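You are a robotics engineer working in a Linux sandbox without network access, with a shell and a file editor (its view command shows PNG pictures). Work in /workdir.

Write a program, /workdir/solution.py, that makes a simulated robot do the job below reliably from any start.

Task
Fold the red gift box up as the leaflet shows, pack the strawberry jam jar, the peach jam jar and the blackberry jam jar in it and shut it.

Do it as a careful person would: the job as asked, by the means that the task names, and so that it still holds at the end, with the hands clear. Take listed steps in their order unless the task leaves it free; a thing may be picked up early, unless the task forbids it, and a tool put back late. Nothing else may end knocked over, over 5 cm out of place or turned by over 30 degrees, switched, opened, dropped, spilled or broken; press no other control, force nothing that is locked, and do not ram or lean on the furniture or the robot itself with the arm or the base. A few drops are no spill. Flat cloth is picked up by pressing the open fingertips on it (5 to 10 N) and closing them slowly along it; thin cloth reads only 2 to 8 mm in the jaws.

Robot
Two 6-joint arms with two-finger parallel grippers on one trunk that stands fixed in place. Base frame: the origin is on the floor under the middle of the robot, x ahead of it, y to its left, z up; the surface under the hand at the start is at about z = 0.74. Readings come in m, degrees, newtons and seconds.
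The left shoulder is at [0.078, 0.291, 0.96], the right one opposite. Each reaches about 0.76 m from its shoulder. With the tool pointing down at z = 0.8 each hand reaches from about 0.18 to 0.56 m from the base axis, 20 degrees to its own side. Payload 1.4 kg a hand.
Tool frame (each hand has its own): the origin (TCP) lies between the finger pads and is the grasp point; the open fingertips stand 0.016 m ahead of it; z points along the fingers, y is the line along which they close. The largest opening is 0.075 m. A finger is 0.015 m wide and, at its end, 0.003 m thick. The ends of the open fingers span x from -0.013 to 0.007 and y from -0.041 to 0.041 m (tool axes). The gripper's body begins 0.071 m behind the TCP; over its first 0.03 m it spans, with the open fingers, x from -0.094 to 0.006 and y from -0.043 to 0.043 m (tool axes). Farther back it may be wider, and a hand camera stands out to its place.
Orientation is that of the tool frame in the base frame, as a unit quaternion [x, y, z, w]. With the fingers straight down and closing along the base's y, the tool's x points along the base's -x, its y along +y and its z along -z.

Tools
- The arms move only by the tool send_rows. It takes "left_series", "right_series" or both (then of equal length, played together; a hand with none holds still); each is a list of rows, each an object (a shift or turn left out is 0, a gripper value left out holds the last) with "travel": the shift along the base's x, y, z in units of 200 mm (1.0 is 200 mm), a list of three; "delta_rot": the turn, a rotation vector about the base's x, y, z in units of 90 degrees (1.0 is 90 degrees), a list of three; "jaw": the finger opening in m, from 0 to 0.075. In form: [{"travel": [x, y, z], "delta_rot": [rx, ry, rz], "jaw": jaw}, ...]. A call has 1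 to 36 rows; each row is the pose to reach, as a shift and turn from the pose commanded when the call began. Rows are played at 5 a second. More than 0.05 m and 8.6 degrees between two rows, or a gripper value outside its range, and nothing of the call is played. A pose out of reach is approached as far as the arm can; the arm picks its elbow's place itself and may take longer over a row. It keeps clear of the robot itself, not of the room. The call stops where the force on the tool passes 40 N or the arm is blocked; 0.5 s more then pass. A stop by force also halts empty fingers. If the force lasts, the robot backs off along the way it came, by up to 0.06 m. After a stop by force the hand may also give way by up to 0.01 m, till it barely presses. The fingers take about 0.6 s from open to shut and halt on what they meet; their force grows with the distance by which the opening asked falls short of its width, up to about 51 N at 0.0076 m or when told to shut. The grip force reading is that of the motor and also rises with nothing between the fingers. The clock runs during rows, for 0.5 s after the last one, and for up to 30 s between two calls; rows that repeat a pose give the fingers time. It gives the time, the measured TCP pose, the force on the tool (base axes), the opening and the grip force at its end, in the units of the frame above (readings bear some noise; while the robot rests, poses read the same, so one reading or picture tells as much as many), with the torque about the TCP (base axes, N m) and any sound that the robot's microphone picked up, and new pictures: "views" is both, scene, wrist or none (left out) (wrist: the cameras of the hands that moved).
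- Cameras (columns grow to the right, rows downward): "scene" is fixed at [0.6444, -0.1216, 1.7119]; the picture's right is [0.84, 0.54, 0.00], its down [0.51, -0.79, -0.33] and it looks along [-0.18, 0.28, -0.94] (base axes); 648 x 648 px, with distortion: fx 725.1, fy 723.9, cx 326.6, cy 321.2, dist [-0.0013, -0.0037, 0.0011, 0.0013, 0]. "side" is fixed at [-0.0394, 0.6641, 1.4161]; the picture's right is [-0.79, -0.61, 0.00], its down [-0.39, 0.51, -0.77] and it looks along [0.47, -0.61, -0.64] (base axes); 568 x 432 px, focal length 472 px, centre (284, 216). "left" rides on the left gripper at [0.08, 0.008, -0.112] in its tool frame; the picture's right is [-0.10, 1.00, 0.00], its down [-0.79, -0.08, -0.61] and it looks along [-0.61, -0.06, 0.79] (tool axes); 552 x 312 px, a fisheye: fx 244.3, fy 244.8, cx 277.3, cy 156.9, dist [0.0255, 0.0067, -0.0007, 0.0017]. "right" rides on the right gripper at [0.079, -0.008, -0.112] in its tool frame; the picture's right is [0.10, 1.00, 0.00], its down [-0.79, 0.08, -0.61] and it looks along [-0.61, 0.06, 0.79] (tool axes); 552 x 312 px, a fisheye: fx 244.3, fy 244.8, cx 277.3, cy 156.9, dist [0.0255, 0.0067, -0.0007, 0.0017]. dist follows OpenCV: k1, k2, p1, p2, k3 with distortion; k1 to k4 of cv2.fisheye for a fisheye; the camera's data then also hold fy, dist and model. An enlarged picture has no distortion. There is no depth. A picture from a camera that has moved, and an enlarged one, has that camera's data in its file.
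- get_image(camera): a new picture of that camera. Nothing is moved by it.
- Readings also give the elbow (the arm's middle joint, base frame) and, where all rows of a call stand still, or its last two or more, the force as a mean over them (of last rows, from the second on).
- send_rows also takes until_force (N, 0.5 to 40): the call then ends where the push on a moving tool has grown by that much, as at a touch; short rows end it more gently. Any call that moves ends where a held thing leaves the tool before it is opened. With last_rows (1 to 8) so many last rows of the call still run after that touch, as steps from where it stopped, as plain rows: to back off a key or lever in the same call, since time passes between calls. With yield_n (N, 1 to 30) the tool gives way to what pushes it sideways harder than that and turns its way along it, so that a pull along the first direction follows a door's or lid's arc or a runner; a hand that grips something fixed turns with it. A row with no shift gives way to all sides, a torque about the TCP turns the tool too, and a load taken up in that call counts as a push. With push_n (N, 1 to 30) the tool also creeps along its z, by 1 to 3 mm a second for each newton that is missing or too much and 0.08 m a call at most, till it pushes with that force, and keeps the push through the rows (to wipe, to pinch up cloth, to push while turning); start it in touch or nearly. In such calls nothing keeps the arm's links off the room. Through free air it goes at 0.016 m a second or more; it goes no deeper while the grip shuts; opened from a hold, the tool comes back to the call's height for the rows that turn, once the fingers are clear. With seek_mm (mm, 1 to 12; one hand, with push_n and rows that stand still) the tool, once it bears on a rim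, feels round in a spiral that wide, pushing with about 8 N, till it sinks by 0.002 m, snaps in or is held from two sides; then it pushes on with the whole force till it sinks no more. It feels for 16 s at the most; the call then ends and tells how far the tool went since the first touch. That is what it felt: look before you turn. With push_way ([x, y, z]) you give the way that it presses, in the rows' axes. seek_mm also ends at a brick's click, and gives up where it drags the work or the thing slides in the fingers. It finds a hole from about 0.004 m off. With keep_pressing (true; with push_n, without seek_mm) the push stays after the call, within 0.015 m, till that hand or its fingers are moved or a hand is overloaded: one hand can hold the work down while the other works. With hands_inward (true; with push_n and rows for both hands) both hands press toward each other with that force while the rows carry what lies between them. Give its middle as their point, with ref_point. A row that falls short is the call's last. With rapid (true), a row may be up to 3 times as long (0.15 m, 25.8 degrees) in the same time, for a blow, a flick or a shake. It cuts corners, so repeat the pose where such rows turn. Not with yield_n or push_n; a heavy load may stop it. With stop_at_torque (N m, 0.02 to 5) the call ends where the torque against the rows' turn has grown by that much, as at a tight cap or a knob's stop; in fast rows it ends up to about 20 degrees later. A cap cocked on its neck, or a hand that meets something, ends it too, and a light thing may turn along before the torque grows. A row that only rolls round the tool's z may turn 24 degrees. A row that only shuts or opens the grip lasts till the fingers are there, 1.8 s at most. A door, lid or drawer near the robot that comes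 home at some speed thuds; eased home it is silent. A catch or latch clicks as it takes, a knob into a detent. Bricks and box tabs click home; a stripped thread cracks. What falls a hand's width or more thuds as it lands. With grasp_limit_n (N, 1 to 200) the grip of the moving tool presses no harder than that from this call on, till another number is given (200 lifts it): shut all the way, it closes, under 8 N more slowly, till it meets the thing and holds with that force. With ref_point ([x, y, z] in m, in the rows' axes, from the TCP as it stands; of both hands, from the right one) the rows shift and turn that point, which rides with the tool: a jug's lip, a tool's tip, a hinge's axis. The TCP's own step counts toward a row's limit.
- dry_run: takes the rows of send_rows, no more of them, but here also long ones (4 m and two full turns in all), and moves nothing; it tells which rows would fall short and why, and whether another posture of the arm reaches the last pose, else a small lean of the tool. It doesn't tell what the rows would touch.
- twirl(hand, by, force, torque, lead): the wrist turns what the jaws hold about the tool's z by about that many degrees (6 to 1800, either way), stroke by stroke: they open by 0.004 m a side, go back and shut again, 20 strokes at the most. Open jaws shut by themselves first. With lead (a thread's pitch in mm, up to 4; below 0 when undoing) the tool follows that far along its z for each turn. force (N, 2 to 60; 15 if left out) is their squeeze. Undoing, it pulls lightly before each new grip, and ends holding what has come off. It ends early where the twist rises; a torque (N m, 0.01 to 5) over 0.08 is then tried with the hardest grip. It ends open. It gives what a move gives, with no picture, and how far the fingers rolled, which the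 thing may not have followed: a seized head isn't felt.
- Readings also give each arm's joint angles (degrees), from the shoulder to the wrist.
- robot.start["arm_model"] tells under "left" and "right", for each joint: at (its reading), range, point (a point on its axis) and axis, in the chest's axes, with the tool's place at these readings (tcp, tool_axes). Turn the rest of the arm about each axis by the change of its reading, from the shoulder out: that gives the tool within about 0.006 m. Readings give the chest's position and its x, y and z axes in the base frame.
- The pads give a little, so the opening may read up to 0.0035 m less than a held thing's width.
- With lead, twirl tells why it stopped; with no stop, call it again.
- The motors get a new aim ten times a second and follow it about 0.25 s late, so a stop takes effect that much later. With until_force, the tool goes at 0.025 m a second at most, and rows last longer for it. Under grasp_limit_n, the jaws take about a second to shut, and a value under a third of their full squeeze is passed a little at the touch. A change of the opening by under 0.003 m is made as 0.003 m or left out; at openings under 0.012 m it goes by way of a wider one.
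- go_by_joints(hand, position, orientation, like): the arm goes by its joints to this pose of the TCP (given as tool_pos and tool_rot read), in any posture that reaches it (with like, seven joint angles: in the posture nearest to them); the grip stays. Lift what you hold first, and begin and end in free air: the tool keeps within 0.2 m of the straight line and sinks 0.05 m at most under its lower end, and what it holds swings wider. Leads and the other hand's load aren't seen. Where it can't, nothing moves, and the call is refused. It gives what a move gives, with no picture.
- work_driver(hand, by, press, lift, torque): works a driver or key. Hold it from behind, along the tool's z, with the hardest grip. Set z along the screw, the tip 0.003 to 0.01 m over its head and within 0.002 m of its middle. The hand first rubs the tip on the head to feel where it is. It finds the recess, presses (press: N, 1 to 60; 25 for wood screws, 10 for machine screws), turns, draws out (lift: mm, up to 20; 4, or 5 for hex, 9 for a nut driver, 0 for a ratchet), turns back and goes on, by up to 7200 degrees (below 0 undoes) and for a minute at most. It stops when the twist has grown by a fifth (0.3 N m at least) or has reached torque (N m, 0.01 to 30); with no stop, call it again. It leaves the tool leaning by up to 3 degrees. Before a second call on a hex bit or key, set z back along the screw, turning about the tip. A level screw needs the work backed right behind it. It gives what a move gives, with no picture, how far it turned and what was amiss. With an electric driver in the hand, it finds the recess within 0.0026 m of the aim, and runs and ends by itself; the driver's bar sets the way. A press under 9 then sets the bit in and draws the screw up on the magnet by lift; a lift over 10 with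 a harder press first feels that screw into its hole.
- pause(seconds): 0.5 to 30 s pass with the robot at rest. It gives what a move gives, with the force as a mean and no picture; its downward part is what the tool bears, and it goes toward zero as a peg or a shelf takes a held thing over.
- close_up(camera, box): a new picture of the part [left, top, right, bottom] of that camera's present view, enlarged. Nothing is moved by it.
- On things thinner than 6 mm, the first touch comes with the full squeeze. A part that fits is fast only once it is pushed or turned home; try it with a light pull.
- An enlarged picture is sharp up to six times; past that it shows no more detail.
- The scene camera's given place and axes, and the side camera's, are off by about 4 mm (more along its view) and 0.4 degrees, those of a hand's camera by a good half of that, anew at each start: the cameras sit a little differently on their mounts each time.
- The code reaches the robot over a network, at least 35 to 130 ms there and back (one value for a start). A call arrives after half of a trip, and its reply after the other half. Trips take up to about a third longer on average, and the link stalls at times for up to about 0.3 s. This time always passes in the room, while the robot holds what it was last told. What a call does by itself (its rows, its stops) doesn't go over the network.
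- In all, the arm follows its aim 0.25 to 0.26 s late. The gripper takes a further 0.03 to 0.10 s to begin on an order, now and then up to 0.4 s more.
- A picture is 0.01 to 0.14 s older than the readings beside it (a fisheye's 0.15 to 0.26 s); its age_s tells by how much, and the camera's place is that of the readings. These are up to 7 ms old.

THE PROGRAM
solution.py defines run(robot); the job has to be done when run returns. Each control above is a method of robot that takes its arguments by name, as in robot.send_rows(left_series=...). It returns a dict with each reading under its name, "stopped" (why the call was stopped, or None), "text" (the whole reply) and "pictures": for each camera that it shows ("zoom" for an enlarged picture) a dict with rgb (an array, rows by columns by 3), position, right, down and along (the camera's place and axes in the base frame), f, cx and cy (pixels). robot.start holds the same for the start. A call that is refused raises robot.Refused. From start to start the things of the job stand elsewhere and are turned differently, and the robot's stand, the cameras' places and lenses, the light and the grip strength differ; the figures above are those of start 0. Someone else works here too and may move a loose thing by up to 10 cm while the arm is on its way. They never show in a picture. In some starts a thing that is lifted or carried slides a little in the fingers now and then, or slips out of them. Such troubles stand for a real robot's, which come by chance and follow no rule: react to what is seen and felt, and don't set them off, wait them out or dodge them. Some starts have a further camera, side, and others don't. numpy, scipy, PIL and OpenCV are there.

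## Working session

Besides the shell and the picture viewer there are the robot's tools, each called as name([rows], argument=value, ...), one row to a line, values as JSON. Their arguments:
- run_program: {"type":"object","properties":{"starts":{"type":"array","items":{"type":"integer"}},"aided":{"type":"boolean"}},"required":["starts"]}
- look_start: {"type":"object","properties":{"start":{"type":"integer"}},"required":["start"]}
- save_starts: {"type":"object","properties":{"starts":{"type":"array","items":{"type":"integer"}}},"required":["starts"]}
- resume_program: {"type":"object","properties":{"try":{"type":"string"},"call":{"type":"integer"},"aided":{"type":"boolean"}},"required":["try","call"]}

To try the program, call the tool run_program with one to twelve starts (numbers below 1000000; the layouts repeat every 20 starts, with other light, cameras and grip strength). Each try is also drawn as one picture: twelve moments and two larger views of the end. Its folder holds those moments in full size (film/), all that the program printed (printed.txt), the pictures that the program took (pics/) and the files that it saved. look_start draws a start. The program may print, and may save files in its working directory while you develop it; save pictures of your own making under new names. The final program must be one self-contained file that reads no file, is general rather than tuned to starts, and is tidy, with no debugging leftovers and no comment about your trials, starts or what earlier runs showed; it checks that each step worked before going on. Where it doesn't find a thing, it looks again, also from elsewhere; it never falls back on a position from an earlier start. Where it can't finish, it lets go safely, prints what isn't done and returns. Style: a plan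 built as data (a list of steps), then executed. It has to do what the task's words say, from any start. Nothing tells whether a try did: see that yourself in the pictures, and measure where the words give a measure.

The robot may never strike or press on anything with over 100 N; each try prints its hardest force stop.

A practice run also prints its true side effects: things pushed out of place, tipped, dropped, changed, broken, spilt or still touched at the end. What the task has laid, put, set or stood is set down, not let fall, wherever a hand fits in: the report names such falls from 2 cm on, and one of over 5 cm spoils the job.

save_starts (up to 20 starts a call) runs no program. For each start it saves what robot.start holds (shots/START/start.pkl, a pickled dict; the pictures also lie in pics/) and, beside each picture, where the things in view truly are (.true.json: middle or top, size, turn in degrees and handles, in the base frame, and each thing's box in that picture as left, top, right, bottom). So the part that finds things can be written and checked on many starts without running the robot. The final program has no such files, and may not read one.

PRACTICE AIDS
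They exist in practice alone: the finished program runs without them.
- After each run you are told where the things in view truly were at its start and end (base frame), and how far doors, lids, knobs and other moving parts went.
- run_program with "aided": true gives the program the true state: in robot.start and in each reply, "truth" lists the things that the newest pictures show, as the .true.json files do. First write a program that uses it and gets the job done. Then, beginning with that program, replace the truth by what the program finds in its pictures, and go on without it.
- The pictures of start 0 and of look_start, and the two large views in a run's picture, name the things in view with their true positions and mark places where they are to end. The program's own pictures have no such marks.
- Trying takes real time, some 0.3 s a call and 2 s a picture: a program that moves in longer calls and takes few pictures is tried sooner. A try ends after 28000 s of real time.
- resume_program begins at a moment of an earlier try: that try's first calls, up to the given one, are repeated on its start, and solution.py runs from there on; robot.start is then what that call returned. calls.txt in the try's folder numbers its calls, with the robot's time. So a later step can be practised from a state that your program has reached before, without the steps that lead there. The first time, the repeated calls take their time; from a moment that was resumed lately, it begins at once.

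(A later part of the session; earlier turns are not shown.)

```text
truly, parts that move: red gift box left front ear turns from 90 (shut) to 0 (open) degrees: -0 at the start, -34.3 to 172 on the way, 89.4 at the end; red gift box left outer wall turns from 90 (shut) to 0 (open) degrees: -0 at the start, -0.2 to 90.7 on the way, 89.6 at the end; red gift box left wall top turns from 90 (shut) to 0 (open) degrees: -0 at the start, -2.5 to 89.3 on the way, 79.6 at the end; red gift box left inner wall turns from 90 (shut) to 0 (open) degrees: -0 at the start, -0 to 114.5 on the way, 99.5 at the end; red gift box front wall turns from 90 (shut) to 0 (open) degrees: 0 at the start, 0 to 151.5 on the way, 89.1 at the end; red gift box left back ear turns from 90 (shut) to 0 (open) degrees: 0 at the start, -1.2 to 169.1 on the way, 89.4 at the end; red gift box right front ear turns from 90 (shut) to 0 (open) degrees: -0 at the start, -34.3 to 172 on the way, 89.4 at the end; red gift box back wall turns from 90 (shut) to 0 (open) degrees: -0 at the start, -0.1 to 137.9 on the way, 91.3 at the end
The box is folded, packed and shut.

start 321: the program ran to its end; ended at 974 s after 519 calls; force stops 0; side effects: none; picture: runs/103_start321/film.png
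truly, at the start (base frame, m): red gift box middle [0.367, 0.307, 0.741], turned -71.0 degrees; strawberry jam jar middle [0.284, -0.089, 0.761], turned -83.0 degrees; red gift box inside top [0.371, 0.308, 0.743], turned -71.0 degrees; peach jam jar middle [0.358, -0.079, 0.761], turned -83.0 degrees; blackberry jam jar middle [0.432, -0.069, 0.761], turned -83.0 degrees; red gift box front wall middle [0.296, 0.282, 0.741], turned to 0.0 degrees (shut 90.0, open 0.0); red gift box left front ear middle [0.261, 0.383, 0.741], turned to -0.0 degrees (shut 90.0, open 0.0); red gift box left outer wall middle [0.327, 0.42, 0.741], turned to -0.0 degrees (shut 90.0, open 0.0); red gift box back wall middle [0.438, 0.332, 0.741], turned to -0.0 degrees (shut 90.0, open 0.0); red gift box right front ear middle [0.333, 0.181, 0.741], turned to -0.0 degrees (shut 90.0, open 0.0); red gift box left wall top middle [0.316, 0.45, 0.741], turned to -0.0 degrees (shut 90.0, open 0.0); red gift box left back ear middle [0.401, 0.433, 0.741], turned to 0.0 degrees (shut 90.0, open 0.0); red gift box right outer wall middle [0.407, 0.194, 0.741], turned to -0.0 degrees (shut 90.0, open 0.0); red gift box right back ear middle [0.473, 0.23, 0.741], turned to 0.0 degrees (shut 90.0, open 0.0); red gift box left inner wall middle [0.306, 0.48, 0.741], turned to -0.0 degrees (shut 90.0, open 0.0); red gift box right wall top middle [0.418, 0.163, 0.741], turned to -0.0 degrees (shut 90.0, open 0.0)
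truly, at the end (base frame, m): red gift box middle [0.423, 0.163, 0.741], turned -79.0 degrees; strawberry jam jar middle [0.433, 0.117, 0.76], turned -46.0 degrees; peach jam jar middle [0.424, 0.164, 0.76], turned -26.0 degrees; red gift box left wall top middle [0.406, 0.249, 0.8], turned to 82.3 degrees (shut 90.0, open 0.0); red gift box left front ear middle [0.38, 0.244, 0.769], turned to 89.4 degrees (shut 90.0, open 0.0); red gift box left outer wall middle [0.405, 0.253, 0.771], turned to 89.6 degrees (shut 90.0, open 0.0); red gift box left inner wall middle [0.407, 0.246, 0.772], turned to 96.9 degrees (shut 90.0, open 0.0); red gift box left lid wing middle [0.409, 0.242, 0.776], turned to 90.0 degrees (shut 90.0, open 0.0); red gift box left back ear middle [0.431, 0.254, 0.768], turned to 89.4 degrees (shut 90.0, open 0.0)
truly, parts that move: red gift box front wall turns from 90 (shut) to 0 (open) degrees: 0 at the start, 0 to 152.1 on the way, 89.1 at the end; red gift box left front ear turns from 90 (shut) to 0 (open) degrees: -0 at the start, -37.1 to 172 on the way, 89.4 at the end; red gift box left outer wall turns from 90 (shut) to 0 (open) degrees: -0 at the start, -0.2 to 90.8 on the way, 89.6 at the end; red gift box back wall turns from 90 (shut) to 0 (open) degrees: -0 at the start, -0.1 to 139 on the way, 91.3 at the end; red gift box right front ear turns from 90 (shut) to 0 (open) degrees: -0 at the start, -37.1 to 172 on the way, 89.4 at the end; red gift box left wall top turns from 90 (shut) to 0 (open) degrees: -0 at the start, -1.2 to 98.4 on the way, 82.3 at the end; red gift box left back ear turns from 90 (shut) to 0 (open) degrees: 0 at the start, -1.2 to 165.4 on the way, 89.4 at the end; red gift box right outer wall turns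 from 90 (shut) to 0 (open) degrees: -0 at the start, -0.1 to 90.6 on the way, 89.6 at the end
Could not fold the right lid wing: no free way for the right arm.
The box is folded, packed and shut.

start 322: the program ran to its end; ended at 1000 s after 502 calls; force stops 0; side effects: none; picture: runs/103_start322/film.png
truly, at the start (base frame, m): red gift box middle [0.44, 0.172, 0.741], turned -67.0 degrees; strawberry jam jar middle [0.418, -0.182, 0.761], turned -86.0 degrees; red gift box inside top [0.444, 0.174, 0.743], turned -67.0 degrees; peach jam jar middle [0.493, -0.178, 0.761], turned -86.0 degrees; blackberry jam jar middle [0.568, -0.173, 0.761], turned -86.0 degrees; red gift box front wall middle [0.371, 0.143, 0.741], turned to 0.0 degrees (shut 90.0, open 0.0); red gift box left front ear middle [0.33, 0.243, 0.741], turned to -0.0 degrees (shut 90.0, open 0.0); red gift box right front ear middle [0.414, 0.045, 0.741], turned to -0.0 degrees (shut 90.0, open 0.0); red gift box left outer wall middle [0.393, 0.283, 0.741], turned to -0.0 degrees (shut 90.0, open 0.0); red gift box left wall top middle [0.381, 0.313, 0.741], turned to -0.0 degrees (shut 90.0, open 0.0); red gift box right outer wall middle [0.487, 0.062, 0.741], turned to -0.0 degrees (shut 90.0, open 0.0); red gift box left inner wall middle [0.368, 0.342, 0.741], turned to -0.0 degrees (shut 90.0, open 0.0); red gift box back wall middle [0.51, 0.202, 0.741], turned to -0.0 degrees (shut 90.0, open 0.0); red gift box right wall top middle [0.5, 0.032, 0.741], turned to -0.0 degrees (shut 90.0, open 0.0); red gift box left back ear middle [0.466, 0.3, 0.741], turned to 0.0 degrees (shut 90.0, open 0.0); red gift box right inner wall middle [0.512, 0.003, 0.741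], turned to -0.0 degrees (shut 90.0, open 0.0)
truly, at the end (base frame, m): red gift box middle [0.435, 0.139, 0.741], turned -80.0 degrees; strawberry jam jar middle [0.441, 0.089, 0.76], turned -33.0 degrees; red gift box inside top [0.439, 0.139, 0.743], turned -80.0 degrees; peach jam jar middle [0.435, 0.135, 0.76], turned -31.0 degrees; blackberry jam jar middle [0.427, 0.181, 0.76], turned -32.0 degrees; red gift box left wall top middle [0.419, 0.225, 0.8], turned to 80.8 degrees (shut 90.0, open 0.0); red gift box left front ear middle [0.393, 0.22, 0.769], turned to 89.4 degrees (shut 90.0, open 0.0); red gift box left outer wall middle [0.419, 0.228, 0.771], turned to 89.6 degrees (shut 90.0, open 0.0); red gift box left inner wall middle [0.42, 0.221, 0.772], turned to 98.4 degrees (shut 90.0, open 0.0); red gift box left lid wing middle [0.423, 0.216, 0.776], turned to 93.0 degrees (shut 90.0, open 0.0); red gift box left back ear middle [0.445, 0.229, 0.768], turned to 89.4 degrees (shut 90.0, open 0.0)
truly, parts that move: red gift box front wall turns from 90 (shut) to 0 (open) degrees: 0 at the start, 0 to 151.8 on the way, 89.1 at the end; red gift box left front ear turns from 90 (shut) to 0 (open) degrees: -0 at the start, -35.4 to 172 on the way, 89.4 at the end; red gift box right front ear turns from 90 (shut) to 0 (open) degrees: -0 at the start, -35.4 to 172 on the way, 89.4 at the end; red gift box left outer wall turns from 90 (shut) to 0 (open) degrees: -0 at the start, -0.2 to 90.4 on the way, 89.6 at the end; red gift box left wall top turns from 90 (shut) to 0 (open) degrees: -0 at the start, -3.2 to 95.3 on the way, 80.8 at the end; red gift box right outer wall turns from 90 (shut) to 0 (open) degrees: -0 at the start, -0.2 to 90.6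 on the way, 89.6 at the end; red gift box left inner wall turns from 90 (shut) to 0 (open) degrees: -0 at the start, -0 to 110.6 on the way, 98.4 at the end; red gift box back wall turns from 90 (shut) to 0 (open) degrees: -0 at the start, -0.1 to 138.7 on the way, 91.3 at the end
The box is folded, packed and shut.

start 323: the program ran to its end; ended at 1035 s after 540 calls; force stops 0; side effects: none; picture: runs/103_start323/film.png
truly, at the start (base frame, m): red gift box middle [0.404, 0.246, 0.741], turned -96.0 degrees; strawberry jam jar middle [0.33, -0.213, 0.761], turned -90.0 degrees; red gift box inside top [0.408, 0.246, 0.743], turned -96.0 degrees; peach jam jar middle [0.405, -0.214, 0.761], turned -90.0 degrees; blackberry jam jar middle [0.48, -0.215, 0.761], turned -90.0 degrees; red gift box right front ear middle [0.319, 0.147, 0.741], turned to -0.0 degrees (shut 90.0, open 0.0); red gift box right outer wall middle [0.391, 0.127, 0.741], turned to -0.0 degrees (shut 90.0, open 0.0); red gift box right wall top middle [0.387, 0.095, 0.741], turned to -0.0 degrees (shut 90.0, open 0.0); red gift box right inner wall middle [0.384, 0.064, 0.741], turned to -0.0 degrees (shut 90.0, open 0.0); red gift box front wall middle [0.329, 0.254, 0.741], turned to 0.0 degrees (shut 90.0, open 0.0); red gift box right back ear middle [0.466, 0.131, 0.741], turned to 0.0 degrees (shut 90.0, open 0.0); red gift box back wall middle [0.479, 0.238, 0.741], turned to -0.0 degrees (shut 90.0, open 0.0); red gift box left front ear middle [0.342, 0.361, 0.741], turned to -0.0 degrees (shut 90.0, open 0.0); red gift box right lid wing middle [0.541, 0.13, 0.741], turned to 0.0 degrees (shut 90.0, open 0.0); red gift box left outer wall middle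 [0.417, 0.366, 0.741], turned to -0.0 degrees (shut 90.0, open 0.0); red gift box lid middle [0.552, 0.23, 0.741], turned to -0.0 degrees (shut 90.0, open 0.0)
truly, at the end (base frame, m): red gift box middle [0.416, 0.155, 0.741], turned -79.0 degrees; strawberry jam jar middle [0.425, 0.107, 0.76], turned -35.0 degrees; red gift box inside top [0.42, 0.155, 0.743], turned -79.0 degrees; peach jam jar middle [0.416, 0.153, 0.76], turned -34.0 degrees; blackberry jam jar middle [0.407, 0.199, 0.76], turned -34.0 degrees; red gift box left wall top middle [0.4, 0.241, 0.8], turned to 81.6 degrees (shut 90.0, open 0.0); red gift box left front ear middle [0.374, 0.236, 0.769], turned to 89.4 degrees (shut 90.0, open 0.0); red gift box left outer wall middle [0.399, 0.244, 0.771], turned to 89.6 degrees (shut 90.0, open 0.0); red gift box left inner wall middle [0.401, 0.237, 0.772], turned to 97.6 degrees (shut 90.0, open 0.0); red gift box left lid wing middle [0.403, 0.232, 0.776], turned to 93.1 degrees (shut 90.0, open 0.0); red gift box left back ear middle [0.425, 0.245, 0.768], turned to 89.4 degrees (shut 90.0, open 0.0); tasting jar tray middle [0.405, -0.214, 0.746], turned -90.0 degrees
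truly, parts that move: red gift box right front ear turns from 90 (shut) to 0 (open) degrees: -0 at the start, -38.9 to 172 on the way, 89.4 at the end; red gift box right outer wall turns from 90 (shut) to 0 (open) degrees: -0 at the start, -0.1 to 90.6 on the way, 89.6 at the end; red gift box right wall top turns from 90 (shut) to 0 (open) degrees: -0 at the start, -2 to 98.7 on the way, 82.3 at the end; red gift box right inner wall turns from 90 (shut) to 0 (open) degrees: -0 at the start, -0 to 112.3 on the way, 96.9 at the end; red gift box front wall turns from 90 (shut) to 0 (open) degrees: 0 at the start, -0.1 to 152.6 on the way, 89.1 at the end; red gift box right back ear turns from 90 (shut) to 0 (open) degrees: 0 at the start, -5.2 to 168.3 on the way, 89.4 at the end; red gift box back wall turns from 90 (shut) to 0 (open) degrees: -0 at the start, -0.1 to 138.8 on the way, 91.3 at the end; red gift box left front ear turns from 90 (shut) to 0 (open) degrees: -0 at the start, -38.9 to 172 on the way, 89.4 at the end
The box is folded, packed and shut.
```

View /workdir/runs/103_start315/film.png

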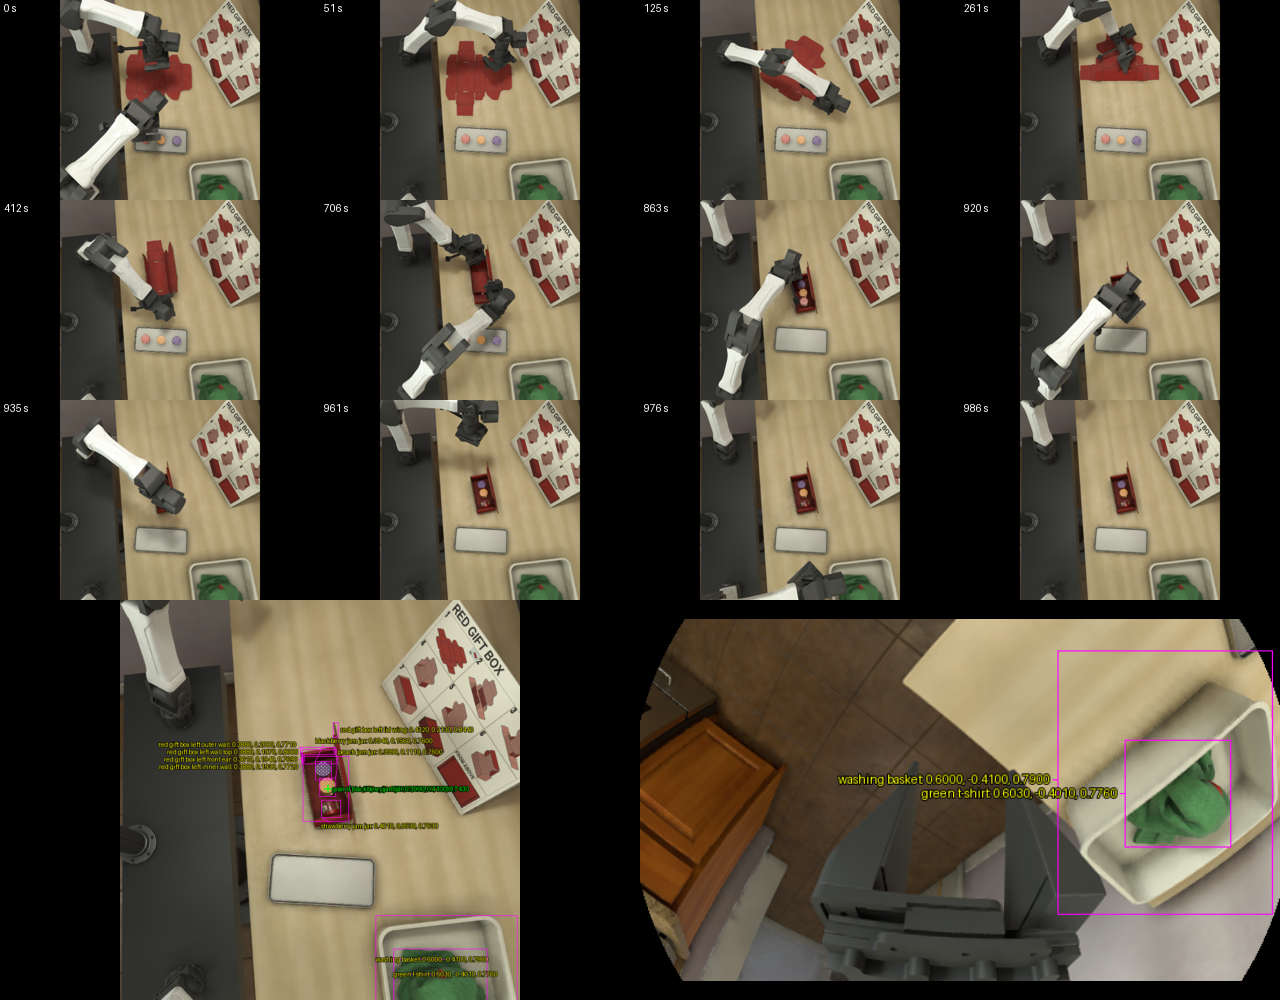

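```bash
cd /workdir; ls runs/103_start315 runs/103_start315/film; ls runs/103_start315/pics | tail -40; tail -70 runs/103_start315/calls.txt | cut -c1-200
```

```text
runs/103_start315:
calls.txt
film
film.png
pics
printed.txt
solution.py

runs/103_start315/film:
00_0s.png
01_51s.png
02_125s.png
03_261s.png
04_412s.png
05_706s.png
06_863s.png
07_920s.png
08_935s.png
09_961s.png
10_976s.png
11_986s.png
550_scene.json
550_scene.png
551_right.json
551_right.png
553_scene.json
553_scene.png
554_right.json
554_right.png
555_zoom.json
555_zoom.png
556_scene.json
556_scene.png
558_scene.json
558_scene.png
559_left.json
559_left.png
561_scene.json
561_scene.png
562_left.json
562_left.png
564_scene.json
564_scene.png
565_left.json
565_left.png
567_scene.json
567_scene.png
568_right.json
568_right.png
570_scene.json
570_scene.png
571_right.json
571_right.png
573_scene.json
573_scene.png
574_right.json
574_right.png
575_zoom.json
575_zoom.png
576_zoom.json
576_zoom.png
460 883.5 s send_rows
461 885.2 s send_rows
462 888.5 s send_rows
463 888.6 s close_up
464 888.7 s get_image
465 889.3 s get_image
466 889.4 s close_up
467 889.6 s get_image
468 890.1 s get_image
469 895.2 s send_rows
470 895.3 s get_image
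471 895.8 s get_image
472 902.2 s send_rows
473 905.0 s send_rows
474 905.2 s get_image
475 905.6 s get_image
476 910.2 s send_rows
477 910.3 s get_image
478 910.8 s get_image
479 915.7 s send_rows
480 915.8 s get_image
481 916.3 s get_image
482 919.6 s send_rows
483 919.7 s get_image
484 920.2 s get_image
485 924.9 s send_rows
486 925.0 s get_image
487 925.5 s get_image
488 925.9 s close_up
489 926.2 s get_image
490 931.3 s send_rows
491 931.4 s get_image
492 931.9 s get_image
493 935.1 s send_rows
494 935.2 s get_image
495 935.7 s get_image
496 940.2 s send_rows
497 940.4 s get_image
498 940.9 s get_image
499 945.8 s send_rows
500 945.9 s get_image
501 946.4 s get_image
502 949.8 s send_rows
503 949.9 s get_image
504 950.4 s get_image
505 954.9 s send_rows
506 955.0 s get_image
507 955.5 s get_image
508 955.8 s close_up
509 956.2 s get_image
510 961.2 s send_rows
511 961.4 s get_image
512 961.9 s get_image
513 965.0 s send_rows
514 965.1 s get_image
515 965.6 s get_image
516 970.1 s send_rows
517 970.2 s get_image
518 970.7 s get_image
519 975.6 s send_rows
520 975.7 s get_image
521 976.2 s get_image
522 979.5 s send_rows
523 979.6 s get_image
524 980.1 s get_image
525 984.6 s send_rows
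526 984.7 s get_image
527 985.2 s get_image
528 985.5 s close_up
529 985.8 s close_up
```

```bash
cd /workdir; sed -n 425,470p runs/103_start315/calls.txt | cut -c1-200; ls runs/103_start315/pics | grep png | awk -F_ '$1>455 && $1<525' | tr '\n' ' '; python - <<'E'
from PIL import Image
im=Image.open('/workdir/runs/103_start315/film/06_863s.png'); print(im.size)
a=im.crop((im.width*0.3,im.height*0.2,im.width*0.75,im.height*0.7)).resize((700,778),Image.LANCZOS)
im=Image.open('/workdir/runs/103_start315/film/11_986s.png')
b=im.crop((im.width*0.3,im.height*0.2,im.width*0.75,im.height*0.7)).resize((700,778),Image.LANCZOS)
o=Image.new('RGB',(1400,778)); o.paste(a,(0,0)); o.paste(b,(700,0)); o.save('/tmp/v315.png')
E
```

```text
425 830.5 s send_rows
426 833.7 s send_rows
427 833.9 s close_up
428 834.0 s get_image
429 834.5 s get_image
430 838.9 s send_rows
431 839.0 s get_image
432 841.1 s send_rows
433 843.5 s send_rows
434 845.3 s send_rows
435 849.2 s send_rows
436 849.3 s close_up
437 849.5 s get_image
438 852.5 s send_rows
439 855.4 s send_rows
440 857.1 s send_rows
441 860.3 s send_rows
442 860.5 s close_up
443 860.6 s get_image
444 861.0 s get_image
445 862.9 s send_rows
446 863.1 s get_image
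447 863.2 s get_image
448 863.7 s close_up
449 865.6 s send_rows
450 865.7 s get_image
451 869.0 s send_rows
452 870.0 s send_rows
453 871.1 s send_rows
454 873.3 s send_rows
455 876.0 s send_rows
456 877.3 s send_rows
457 877.4 s close_up
458 877.6 s get_image
459 880.7 s send_rows
460 883.5 s send_rows
461 885.2 s send_rows
462 888.5 s send_rows
463 888.6 s close_up
464 888.7 s get_image
465 889.3 s get_image
466 889.4 s close_up
467 889.6 s get_image
468 890.1 s get_image
469 895.2 s send_rows
470 895.3 s get_image
458_zoom.png 459_right.png 460_right.png 462_right.png 467_zoom.png 468_right.png 474_zoom.png 475_right.png 476_right.png 478_right.png 483_zoom.png 484_right.png 489_zoom.png 490_right.png 491_right.png 493_right.png 494_scene.png 495_zoom.png 497_right.png 504_zoom.png 505_right.png 510_zoom.png 511_right.png 512_right.png 513_zoom.png 514_right.png 515_scene.png 517_scene.png 518_left.png 521_scene.png 522_left.png 524_scene.png (640, 400)
```

View /tmp/v315.png

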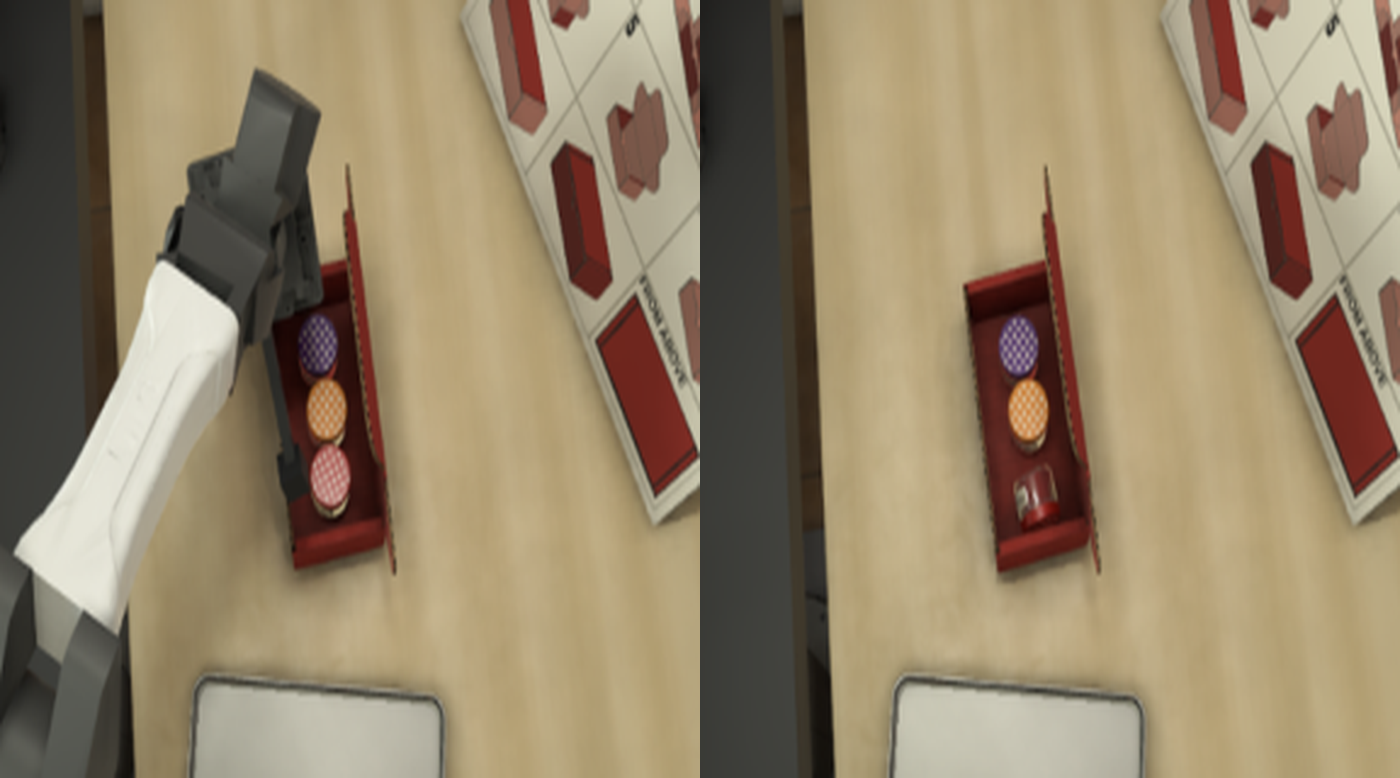

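```bash
cd /workdir; cat src/g_job.py; cat src/y_plan.py
```

```text
# ---------------------------------------------------------------- the job

# A hold is left by its way_out, or else by backing off; leaves gives the folds after that.
Hold = namedtuple('Hold', 'what way_out leaves', defaults=(None, {}))
Station = namedtuple('Station', 'place angles uses')    # where the box is wanted, its shape, the hands' poses there


def expect(fact, otherwise):
    if not fact:
        raise Trouble(otherwise)


def parking(hand):
    s = 1 if hand == 'left' else -1
    return Aim(pose(lean(X, 0, (-0.6, -0.8 * s)), (230, 540 * s, 980)))


def lookouts(hand):
    s = 1 if hand == 'left' else -1
    return [Aim(pose(lean(X, tilt, (-0.8, 0.6 * s)), (x, y * s, z))) for x, y, z, tilt in ((330, 300, 1010, 0), (380, 40, 985, 20))]


class Job:
    """What the robot knows, and the moves that the steps share.  Aims are given in the box frame."""

    def __init__(self, robot):
        self.robot, self.rig, self.room = robot, Rig(robot), Room()
        self.arms = self.rig.arms
        self.scene, self.scene_fix = robot.start['pictures']['scene'], np.eye(4)
        self.gains = {camera: colour_gains(robot.start['pictures'][camera]) for camera in ('scene', *HANDS)}
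        self.B, self.angles = None, dict(FLAT)
        self.seen = {}              # the folds as they last showed in a picture
        self.locked = set()         # the folds that cannot move any more
        self.home = None            # the place of the station last gone to, and where the box was put for it
        self.shunned = []           # places at which an arm turned out to have too little room
        self.holds = {}             # how each hand is holding the box
        self.jar = None             # the jar in the right hand, and the aim at which it was taken
        self.packed = {}            # the middles of the lids of the jars in the box, in the box frame
        self.working = None         # the hand that last went to work
        self.done = set()           # the steps that have run to their end
        self.so_far_so_good = None  # tells whether what the present step builds on still holds

    # ---- looking

    def arms_in(self, view, hands=HANDS):
        """The pixels that the arms may cover."""
        mask = np.zeros(view.evidence.shape, 'u1')
        for arm in map(self.arms.get, hands):
            for points, radius in zip(arm.body(arm.q, arm.gap), (25, 65)):
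                for pixel, sight in zip(view.project(points), points - view.T[:3, 3]):
                    if sight @ view.T[:3, 2] > 0:
                        centre = tuple(int(c) for c in np.clip(pixel, -999, 1999))
                        cv2.circle(mask, centre, int(radius * view.picture['f'] / norm(sight)), 1, -1)
        return mask > 0

    def view(self, camera, box=None):
        """A new picture, or an enlarged part of one."""
        if box:
            return self.view_of(camera, self.robot.close_up(camera=camera, box=box)['pictures']['zoom'])
        return self.view_of(camera, self.robot.get_image(camera=camera)['pictures'][camera])

    def view_of(self, camera, picture):
        """The picture with its colours balanced; what may be an arm is not taken for the table."""
        arm = self.arms.get(camera)
        picture = {**picture, 'rgb': np.clip(picture['rgb'] * self.gains[camera], 0, 255).round().astype('u1')}
        view = View(picture, arm.camera(arm.q, arm.row.way, arm.row.push) if arm else self.scene_fix @ camera_pose(picture))
        if arm:
            points = hand_points(round(arm.gap))
            y, z = points[:, 1:].T
            for part in (points[(z > -60) & (y < 0)], points[(z > -60) & (y > 0)], points[abs(z + 75) < 15], arm.cargo):
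                view.hide(apply(arm.now, part))
        view.doubt(self.arms_in(view, set(HANDS) - {camera}))
        return view

    def close_up(self, points):
        """An enlarged scene picture of these points."""
        whole = View(self.scene, self.scene_fix @ camera_pose(self.scene))
        pixels = whole.project(points)
        half = min(np.ptp(pixels, axis=0).max() / 2 + 14, whole.size.min() / 2 - 1)
        middle = np.clip((pixels.min(0) + pixels.max(0)) / 2, half, whole.size - 1 - half)
        return self.view('scene', [int(edge) for edge in (*(middle - half), *(middle + half))])

    def views_all_round(self):
        """Pictures of the table: from the scene camera, then from that and each free hand as its arm moves about."""
        yield self.view('scene')
        for hand in HANDS:
            for aim in (*lookouts(hand), parking(hand)) if hand not in self.holds else ():
                with suppress(Cramped):
                    self.travel(hand, aim)
                    yield self.view('scene')
                    yield self.view(hand)

    def fit_at(self, place, *more_views):
        views = [self.close_up(surface(self.angles, on_table(*place))), *more_views]
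        if self.working and not self.arms[self.working].row.push.any():
            views.append(self.view(self.working))
        clamped = {hold.what for hand, hold in self.holds.items() if self.arms[hand].row.push.any()} & {'front'}
        doubts = {name: 2 if name in self.locked | clamped else 10 for name in self.angles}
        former = {name: self.seen.get(name, 0) for name, angle in self.angles.items()
                  if abs(angle - self.seen.get(name, 0)) > 12 and doubts[name] > 2}
        fit = Fit(views, place, self.angles, doubts, former)
        if apart(fit.B, on_table(*place))[0] > 12:
            fit = Fit(views, place_of(fit.B), self.angles, doubts, former)
        return fit

    def look(self):
        """See where the box is and how far its panels are folded; search for it if it is not where it was."""
        last = None if self.B is None else place_of(self.B)
        fit, views = last is not None and self.fit_at(last), self.views_all_round()
        while not fit or fit.share < 0.58:
            view = next(views, None)
            expect(view, 'the box is not in sight')
            fit = self.fit_at(search_box(view, self.angles, last), *[view] * view.is_on_hand)
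        self.B, self.angles = fit.B, fit.angles
        self.seen.update({name: angle for name, angle in fit.angles.items() if fit.doubts[name] < 7})

    def note_jar(self, name, top):
        """Remember where a jar's lid is: a jar in the box goes where the box goes."""
        inside = apply(inv(self.B), top)
        if self.locked and (abs(inside[:2]) < [82, 45]).all():
            self.packed[name] = inside
        else:
            self.room.jars[name] = top

    def forget_jar(self, name):
        """Gives where the jar was thought to be, or None."""
        return apply(self.B, self.packed.pop(name)) if name in self.packed else self.room.jars.pop(name, None)

    def look_for_jar(self, name):
        """Search the table for a jar; what a hand's camera sees from afar is less exact, and is the last resort."""
        self.forget_jar(name)
        rough = None
        for view in self.views_all_round():
            top = find_lid(view, name, np.array([420, 0, TABLE + 4 + JAR_HEIGHT]), 550)
            if top is not None:
                corners = top + [[70, 70, 0], [-70, -70, 0], [70, -70, 0], [-70, 70, 0]]
                closer = find_lid(self.close_up(corners), name, top, 45)
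                if closer is not None:
                    return self.note_jar(name, closer)
                rough = top if view.is_on_hand else rough
        expect(rough is not None, f'the {name} jam jar is not in sight')
        self.note_jar(name, rough)

    # ---- moving

    def tool(self, hand):
        return inv(self.B) @ self.arms[hand].now

    def move(self, hand, aims, **options):
        return self.rig.move(hand, [placed(self.B, aim) for aim in aims], **options)

    def travel(self, hand, aim):
        """Go through free air to an aim in the base frame."""
        arm = self.arms[hand]
        q = arm.posture(aim.T)
        if q is None:
            raise Cramped(f'out of the {hand} arm\'s reach')
        if OTHER[hand] not in self.holds and Space(self, hand).from_other_arm(q, arm.gap) < 15:
            self.park(OTHER[hand])
        route = Space(self, hand).route(arm.row.q, arm.solve(aim.T, q), arm.gap)
        limit = {} if aim.jaw is None else {'grasp_limit_n': 200 if aim.jaw else 10}
        self.rig.swing({hand: route}, aim.jaw, **limit)

    def approach(self, hand, aim):
        """Go to an aim near the box and look; follow the box if it is no longer where it was."""
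        self.let_go(hand)
        self.working = hand
        for _ in range(4):
            wanted = placed(self.B, aim)
            self.travel(hand, wanted)
            self.look()
            expect(self.so_far_so_good(), 'the box is not as it was left')
            if apart(wanted.T, self.B @ aim.T)[0] < 12:
                if apart(wanted.T, self.arms[hand].aim)[0] > 12:
                    self.travel(hand, wanted)
                return
        raise Trouble('the box does not stay put')

    def park(self, hand):
        self.let_go(hand)
        if apart(self.arms[hand].aim, parking(hand).T)[0] > 60:
            self.travel(hand, parking(hand))
        if self.working == hand:
            self.working = None

    def pinch(self, hand, force, low=1.2, high=4.2):
        """Shut the fingers, and check that they hold something of about this thickness."""
        gap = self.rig.grip(hand, 0, force, rows=5)
        if gap > low and abs(self.arms[hand].squeeze - min(force, 51)) > 12:
            self.rig.grip(hand, gap + 6)
            gap = self.rig.grip(hand, 0, force, rows=5)
        expect(low < gap < high, f'the {hand} fingers shut to {gap:.1f} mm')

    def holding(self, hand):
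        return self.holds[hand].what if hand in self.holds else None

    def release(self, hand, by=25):
        """Stop pressing, then open the fingers a little."""
        arm = self.arms[hand]
        if arm.row.push.any():
            with suppress(Trouble):
                self.rig.move(hand, [Aim(arm.now)], rest=0)
        if arm.gap > 1:
            wanted = min(arm.gap + by, OPEN)
            expect(self.rig.grip(hand, wanted) > wanted - 5, f'the {hand} fingers do not open')

    def let_go(self, hand):
        """End a hold and draw back."""
        hold = self.holds.pop(hand, None)
        if not hold:
            return
        self.angles.update(hold.leaves)
        if hold.way_out:
            self.move(hand, hold.way_out, speed=10, rest=0, grasp_limit_n=200)
        else:
            self.release(hand)
            self.rig.move(hand, [backed(Aim(self.arms[hand].aim), 55)], speed=14, rest=0)

    def recover(self):
        """Let go of the box, with the working hand first, and see what state it is in."""
        for hand in sorted(HANDS, key=lambda hand: hand != self.working):
            arm = self.arms[hand]
            with suppress(Trouble):
                if self.jar and hand == 'right':
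                    self.rig.move(hand, [Aim(shift(0, 0, max(0, TABLE + 105 - arm.now[2, 3])) @ arm.now)])
                elif hand in self.holds or Space(self, hand).clearance(arm.q, arm.gap) < 10:
                    self.holds.setdefault(hand, Hold('nothing'))
                    self.let_go(hand)
        with suppress(Trouble):
            self.look()

    # ---- where the box is put

    def ease(self, hand, aims):
        """The least room (mm, or degrees of a joint) that an arm has at these aims, box and other arm aside."""
        arm, least = self.arms[hand], np.inf
        for aim in aims:
            q, gap = arm.posture(aim.T), aim.jaw or 0
            if q is None:
                return -99
            points, wrist = apply(aim.T, hand_points(round(gap))[::2]), arm.chain.links(q)[1][3:]
            asked = q + arm.give(q, aim.push)
            least = min(least, arm.chain.margin(q), arm.chain.margin(asked) + 4, arm.chain.from_trunk(asked, gap) + 5,
                        self.room.clearance(points).min() - 3, self.room.clearance(wrist).min() - LINK_RADIUS + 5)
        return least

    def room_for_box(self, B, angles):
        """How far the box at B is from other things, and from tipping off the table."""
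        return min(self.room.clearance(surface(angles, B)[::5]).min(), B[0, 3] - self.room.edge - 35)

    def room_for_work(self, station, B, enough=-np.inf):
        """The least room that box and arms have for a station's work at B; gives up once it is less than enough."""
        least = min(8, self.room_for_box(B, station.angles) * 2 - 16)
        for hand, aim in station.uses:
            if least > enough:
                least = min(least, self.ease(hand, [placed(B, aim)]))
        return least

    def choose_place(self, station):
        """The place nearest to a station's own at which there is room for its work."""
        offsets = np.array(list(product(range(-60, 61, 10), range(-60, 76, 15), (-10, -5, 0, 5, 10))))
        costs = norm(offsets * [0.06, 0.04, 0.25], axis=1)
        for place in self.shunned:
            costs += 8 * (norm((station.place + offsets - place) * [1, 1, 2.6], axis=1) < 25)
        best, best_worth = None, -np.inf
        for k in np.argsort(costs):
            place = station.place + offsets[k]
            worth = self.room_for_work(station, on_table(*place), best_worth + costs[k]) - costs[k]
            if worth > best_worth:
                best, best_worth = place, worth
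            if 8 - costs[k] < best_worth:
                break
        return best

    def carry(self, hand, goal):
        """Slide the box to a place, by the hold that a hand has on it."""
        arm, start = self.arms[hand], place_of(self.B)
        aim = Aim(self.tool(hand) if arm.row.push.any() else inv(self.B) @ arm.aim)

        def way(lead, turn_lead):
            t = np.linspace(0, 1, 13)[:, None]
            return [on_table(*place) for place in start + (goal - start) * (1 - (1 - t) ** [1, lead, turn_lead])]

        def room(places):
            return min(15, *(min(self.room_for_box(B, self.angles), self.ease(hand, [placed(B, aim)]) + 6)
                             for B in places[1:-1]))
        places = max((way(*leads) for leads in ((1, 1), (2, 1), (4, 0.8), (1, 2), (0.7, 3))), key=room)
        try:
            self.rig.move(hand, [placed(shift(0, 0, 2.5) @ B, aim) for B in places] + [placed(places[-1], aim)], speed=15)
        finally:
            self.B = on_table(*place_of(arm.now @ inv(aim.T)))


# ---------------------------------------------------------------- the plan

def uses(hand, *aims):
    return [(hand, aim) for aim in aims]


def crease_uses(panel):
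    span = SPANS[panel]
    return uses('left', *(on_crease(panel, roll, height, span.before, span.inset, span.press * (roll > 0))
                          for roll, height in ((-3, 60), (-3, 4), (5, 4), (25, 4), (55, 6))))


def pinch_uses(pinch, shapes):
    return uses('left', pinch.over({pinch.panel: 20}), pinch.astride({pinch.panel: 20}), *map(pinch.aim, shapes))


def end_uses(e):
    """The poses of the hand that folds the ears and creases the flap at one end, and of the one that holds."""
    ears = [on_ear(e, wall, angle) for wall in ('front', 'back') for angle in (0, 50, 90, 130, 175)]
    return uses(HAND_AT[-e], CLAMPS[-e].aim({'front': 90}), CLAMPS[-e].over({'front': 80})) + uses(
        HAND_AT[e], *ears, on_ear(e, 'back', 0, 60), scoop(e, 0, 20, 32, 16, 5), backed(scoop(e, 0, 20, 32, 16, 5), 50),
        scoop(e, 70, 55, 32, 22), deep_pinch(e, 42, 50, 60), deep_pinch(e, 0, 105, 0))


def roll_uses(e):
    start = before_roll(e, 22)
    return uses(HAND_AT[e], raised(backed(start, 45), 35), start, rising(e, 88), on_side(e, rock=7), on_side(e, 14))


WALLS_UP = {'front': 85, 'back': 80, 'tuck': 20}
BUILT = {**lid_shape(0, 15), 'front': 90, **{name + end: 90 for name in ('front ear', 'back ear', 'outer', 'top', 'inner') for end in 'LR'}}

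FOR_FRONT = Station(np.array([375, 220, -5]), FLAT, crease_uses('front') + pinch_uses(
    FRONT_PINCH, [{'front': angle} for angle in (90, 120, 146)]))
FOR_BACK = Station(np.array([385, 160, -24]), {'front': 83}, crease_uses('tuck') + uses(
    'right', on_base(6), on_base(75)) + pinch_uses(TUCK_PINCH, map(back_shape, (30, 65, 100, 125, 150))))
FOR_FLAPS = Station(np.array([375, 225, -90]), WALLS_UP, crease_uses('innerL') + crease_uses('innerR') + uses(
    'left', TUCK_PINCH.aim(WALLS_UP)) + end_uses(1))
FOR_SIDES = Station(np.array([388, 202, -89]), {**WALLS_UP, 'outerR': 22, 'topR': 46, 'innerR': 17},
                    end_uses(-1) + roll_uses(-1) + roll_uses(1) + uses(
    'right', backed(on_lid_edge(1, 56, 2, 44), 80), on_lid_edge(1, 56, 2, 44), on_lid_edge(1, 74, 2),
    on_lid_edge(1, 90, 2)))
FOR_JARS = Station(np.array([385, 100, -90]), BUILT, uses('right', on_side(1), *(
    aim for x in SLOTS.values() for aim in into_box(x, 0, 20 if x > 20 else 30)[::4])))
FOR_LID = Station(np.array([420, 130, -80]), BUILT, [
    (HAND_AT[e], aim) for e in END for aim in (
        backed(before_wing(e, BUILT), 45), on_wing(e, BUILT, 90, 46), on_wing(e, BUILT, 172, 8),
        EDGES[e].over(BUILT), EDGES[e].aim(BUILT))] + uses(
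    'right', EDGES[1].aim(lid_shape(10, 98)), backed(EDGES[1].aim(lid_shape(10, 98)), 45)) + uses(
    'left', raised(wedged(10, 98, -12), 40), wedged(60, 125, 30), on_lid(89, -18, 56)))

# A step is done with the box at its station.  It is finished when its check says so (without one: when it has
# run to its end) and its folds are at least so far.
Step = namedtuple('Step', 'what action arguments folds check station', defaults=((), {}, None, None))
SIDES = {-1: 'left', 1: 'right'}


def at_station(station, *steps):
    return [step._replace(station=station) for step in steps]


def lifting(what, panel):
    return Step(f'lift the {what} off the table', lift_flap, (panel,), check=is_lifted)


def end_steps(e):
    return [*(Step(f'fold the {SIDES[e]} {wall} ear in', fold_ear, (e, wall), {f'{wall} ear{END[e]}': 76})
              for wall in ('back', 'front')),
            Step(f'crease the {SIDES[e]} side flap', crease_top, (e,), {'outer' + END[e]: 8})]


def jar_steps(name):
    return [Step(f'take the {name} jam jar', take_jar, (name,), check=is_taken),
            Step(f'stand the {name} jam jar in the box', set_jar, (name,), check=is_packed)]


# The plan, in stages.  Within a stage, a step that has come undone is done again.
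PLAN = [
    [Step('find the blank and the jars', survey),
     *(Step(f'calibrate the {hand} arm', calibrate, (hand,)) for hand in HANDS[::-1])],
    at_station(FOR_FRONT, lifting('front wall', 'front'), Step('fold the front wall up', raise_front, (), {'front': 55})),
    at_station(FOR_BACK, lifting('tuck flap', 'tuck'), Step('fold the back wall up', raise_back, (), {'back': 50})),
    at_station(FOR_FLAPS, *(lifting(f'{SIDES[e]} side flap', 'inner' + END[e]) for e in (1, -1)), *end_steps(1)),
    at_station(FOR_SIDES, *end_steps(-1)),
    at_station(FOR_SIDES, *(Step(f'roll the {SIDES[e]} side wall in and lock it', build_side, (e,), check=is_locked)
                            for e in END)) + at_station(FOR_JARS, Step('see that the side walls hold', check_sides)),
    at_station(FOR_JARS, *(step for name in SLOTS for step in jar_steps(name))),
    at_station(FOR_LID, *(Step(f'fold the {SIDES[e]} lid wing', fold_wing, (e,), {'wing' + END[e]: 84}) for e in (1, -1))),
    [Step('tuck the lid in', shut_lid, check=is_tucked, station=FOR_LID), Step('press the lid home', press_lid, check=is_shut)],
    [Step('take the hands away and check the box', finish)],
]
TRIES = 5


def is_finished(job, step):
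    ran = step.check(job, *step.arguments) if step.check else step.what in job.done
    return ran and all(job.angles.get(name, 0) >= least for name, least in step.folds.items())


def perform(job, step):
    job.done.discard(step.what)
    try:
        step.action(job, *step.arguments)
        if step.folds and job.working not in job.holds:
            job.look()
        job.done.add(step.what)
    except (Trouble, job.robot.Refused) as trouble:
        print(f'Could not {step.what}: {trouble}.')
        job.recover()
        if isinstance(trouble, Cramped) and step.station:
            job.shunned.append(place_of(job.B))
            job.home = None


def work_through(job, stage):
    """Do the first unfinished step of a stage until none is left; gives the steps that could not be done."""
    tries, job.shunned = Counter(), []
    while left := [k for k, step in enumerate(stage) if not is_finished(job, step)]:
        step = stage[left[0]]
        if not is_brought(job, step.station):
            step = Step('move the box to where the hands can work on it', bring, (step.station,))
        tries[left[0], step.what] += 1
        if tries[left[0], step.what] > TRIES:
            break
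        job.so_far_so_good = lambda: (all(is_finished(job, earlier) for earlier in stage[:left[0]])
                                      and is_brought(job, step.station))
        perform(job, step)
    return [stage[k] for k in left]


def give_up(job, steps):
    with suppress(Trouble):
        put_back(job)
    job.recover()
    for hand in HANDS:
        with suppress(Trouble):
            job.park(hand)
    print('Not done:', '; '.join(dict.fromkeys(step.what for step in steps)) + '.')


def run(robot):
    job = Job(robot)
    for number, stage in enumerate(PLAN):
        if left := work_through(job, stage):
            return give_up(job, left + [step for later in PLAN[number + 1:] for step in later])
    print('The box is folded, packed and shut.')
```

```bash
cd /workdir; grep -n "def find_lid" -B30 -A60 src/*.py | cut -d: -f2- | cut -c1-170 | sed 's/^src\/[a-z_]*.py-//' ; python - <<'E'
from PIL import Image, ImageDraw
names='483_zoom 484_right 489_zoom 490_right 491_right 493_right 495_zoom 497_right 504_zoom 505_right 510_zoom 512_right'.split()
o=Image.new('RGB',(552*3,340*4))
for i,n in enumerate(names):
    im=Image.open(f'/workdir/runs/103_start315/pics/{n}.png').convert('RGB'); im.thumbnail((552,340))
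    o.paste(im,(552*(i%3),340*(i//3))); ImageDraw.Draw(o).text((552*(i%3)+4,340*(i//3)+4),n,fill='yellow')
o.save('/tmp/v315b.png')
E
```

```text
223-            placed, rows, in_sight = frames(angles, B), [np.zeros((0, count + 5))], 0

225-                panels, ends, normals = view.borders(placed)

227-                    continue
228-                slack = reach * (1.7 if view.is_on_hand else 1)
229-                seen, found, visible = view.find_borders(ends, normals, np.round(slack))
230-                points = ends.mean(1)
3, 3]) * np.radians(1)]

233-                    T, panel = placed[name], PANELS[name]
3, :3] @ panel.axis, points - apply(T, panel.crease))
235-                    motions.append(swing * np.radians(1) * hangs_on[panels, k, None])
236-                motions += [axis * view.is_on_hand + 0 * points for axis in (X, Y, Z)]
237-                u = view.project(points)
238-                slopes = ((view.project(points + np.array(motions) / 10) - u) * normals).sum(2).T * 10
239-                rows.append(np.c_[((u - seen) * normals).sum(1), np.full(len(u), slack / 4), slopes][found])
240-                in_sight += (visible | found).sum()
241-            miss, scale, slopes = np.split(np.vstack(rows), [1, 2], axis=1)
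242-            mean = np.r_[np.where(abs(self.x - self.mean) < 2 * self.spread, self.mean, self.x), 0, 0, 0]
 miss[:, 0] + slopes @ (x - start), start, scale[:, 0], spread, mean)
count]
245-        self.angles, self.B = self.shape(self.x)
]))
247-
248-
249-JAR_WIDTH, JAR_HEIGHT = 42.0, 35.0
 (-12, 39), 'peach': (41, 88), 'blackberry': (-120, -15)}
251-
252-
253:def find_lid(view, name, around, reach):
254-    """The middle of a jar's dotted lid, at the height of the point around and within reach of it; or None."""
2])
256-    rgb = view.from_above(view.picture['rgb'], xs, ys, around[2])
].sum(2) + 20), (0, 0), 1.1)
258-    xx, yy, xy = (cv2.Sobel(light, -1, *order) / 4 for order in ((2, 0), (0, 2), (1, 1)))
259-    dots = -(xx + yy) / 2 - 1.5 * np.hypot((xx - yy) / 2, xy) > 0.010
260-    dotted = cv2.dilate(dots.astype('f4'), cv2.getStructuringElement(cv2.MORPH_ELLIPSE, (5, 5)))
261-    warm, yellow = hues(cv2.GaussianBlur(rgb, (0, 0), 3))
262-    hued = (np.digitize(np.degrees(np.arctan2(yellow, warm)), LID_HUES[name]) == 1) & (np.hypot(warm, yellow) > 0.05)
27, -26:27])
264-    disc, ring = radius < 20, abs(radius - 24) < 2.5
265-    kernel = disc / disc.sum() - 0.3 * ring / ring.sum()
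266-    score = cv2.matchTemplate(dotted * hued, kernel.astype('f4'), cv2.TM_CCORR)

268-        return None
269-    middle = around + np.r_[np.unravel_index(score.argmax(), score.shape), reach] - reach
3, 3]) * [1, 1, 0])
271-    ways = np.array([rot(Z, angle) @ away for angle in range(-110, 111, 5)])
272-    trials = middle + np.array(list(product(np.arange(-3, 3.1, 0.5), np.arange(-3, 3.1, 0.5), [0])))
, None] + r * ways)) for r in (19.8, 22.2))
274-    return trials[norm((inside - outside).mean(1), axis=1).argmax()]
275-
276-
```

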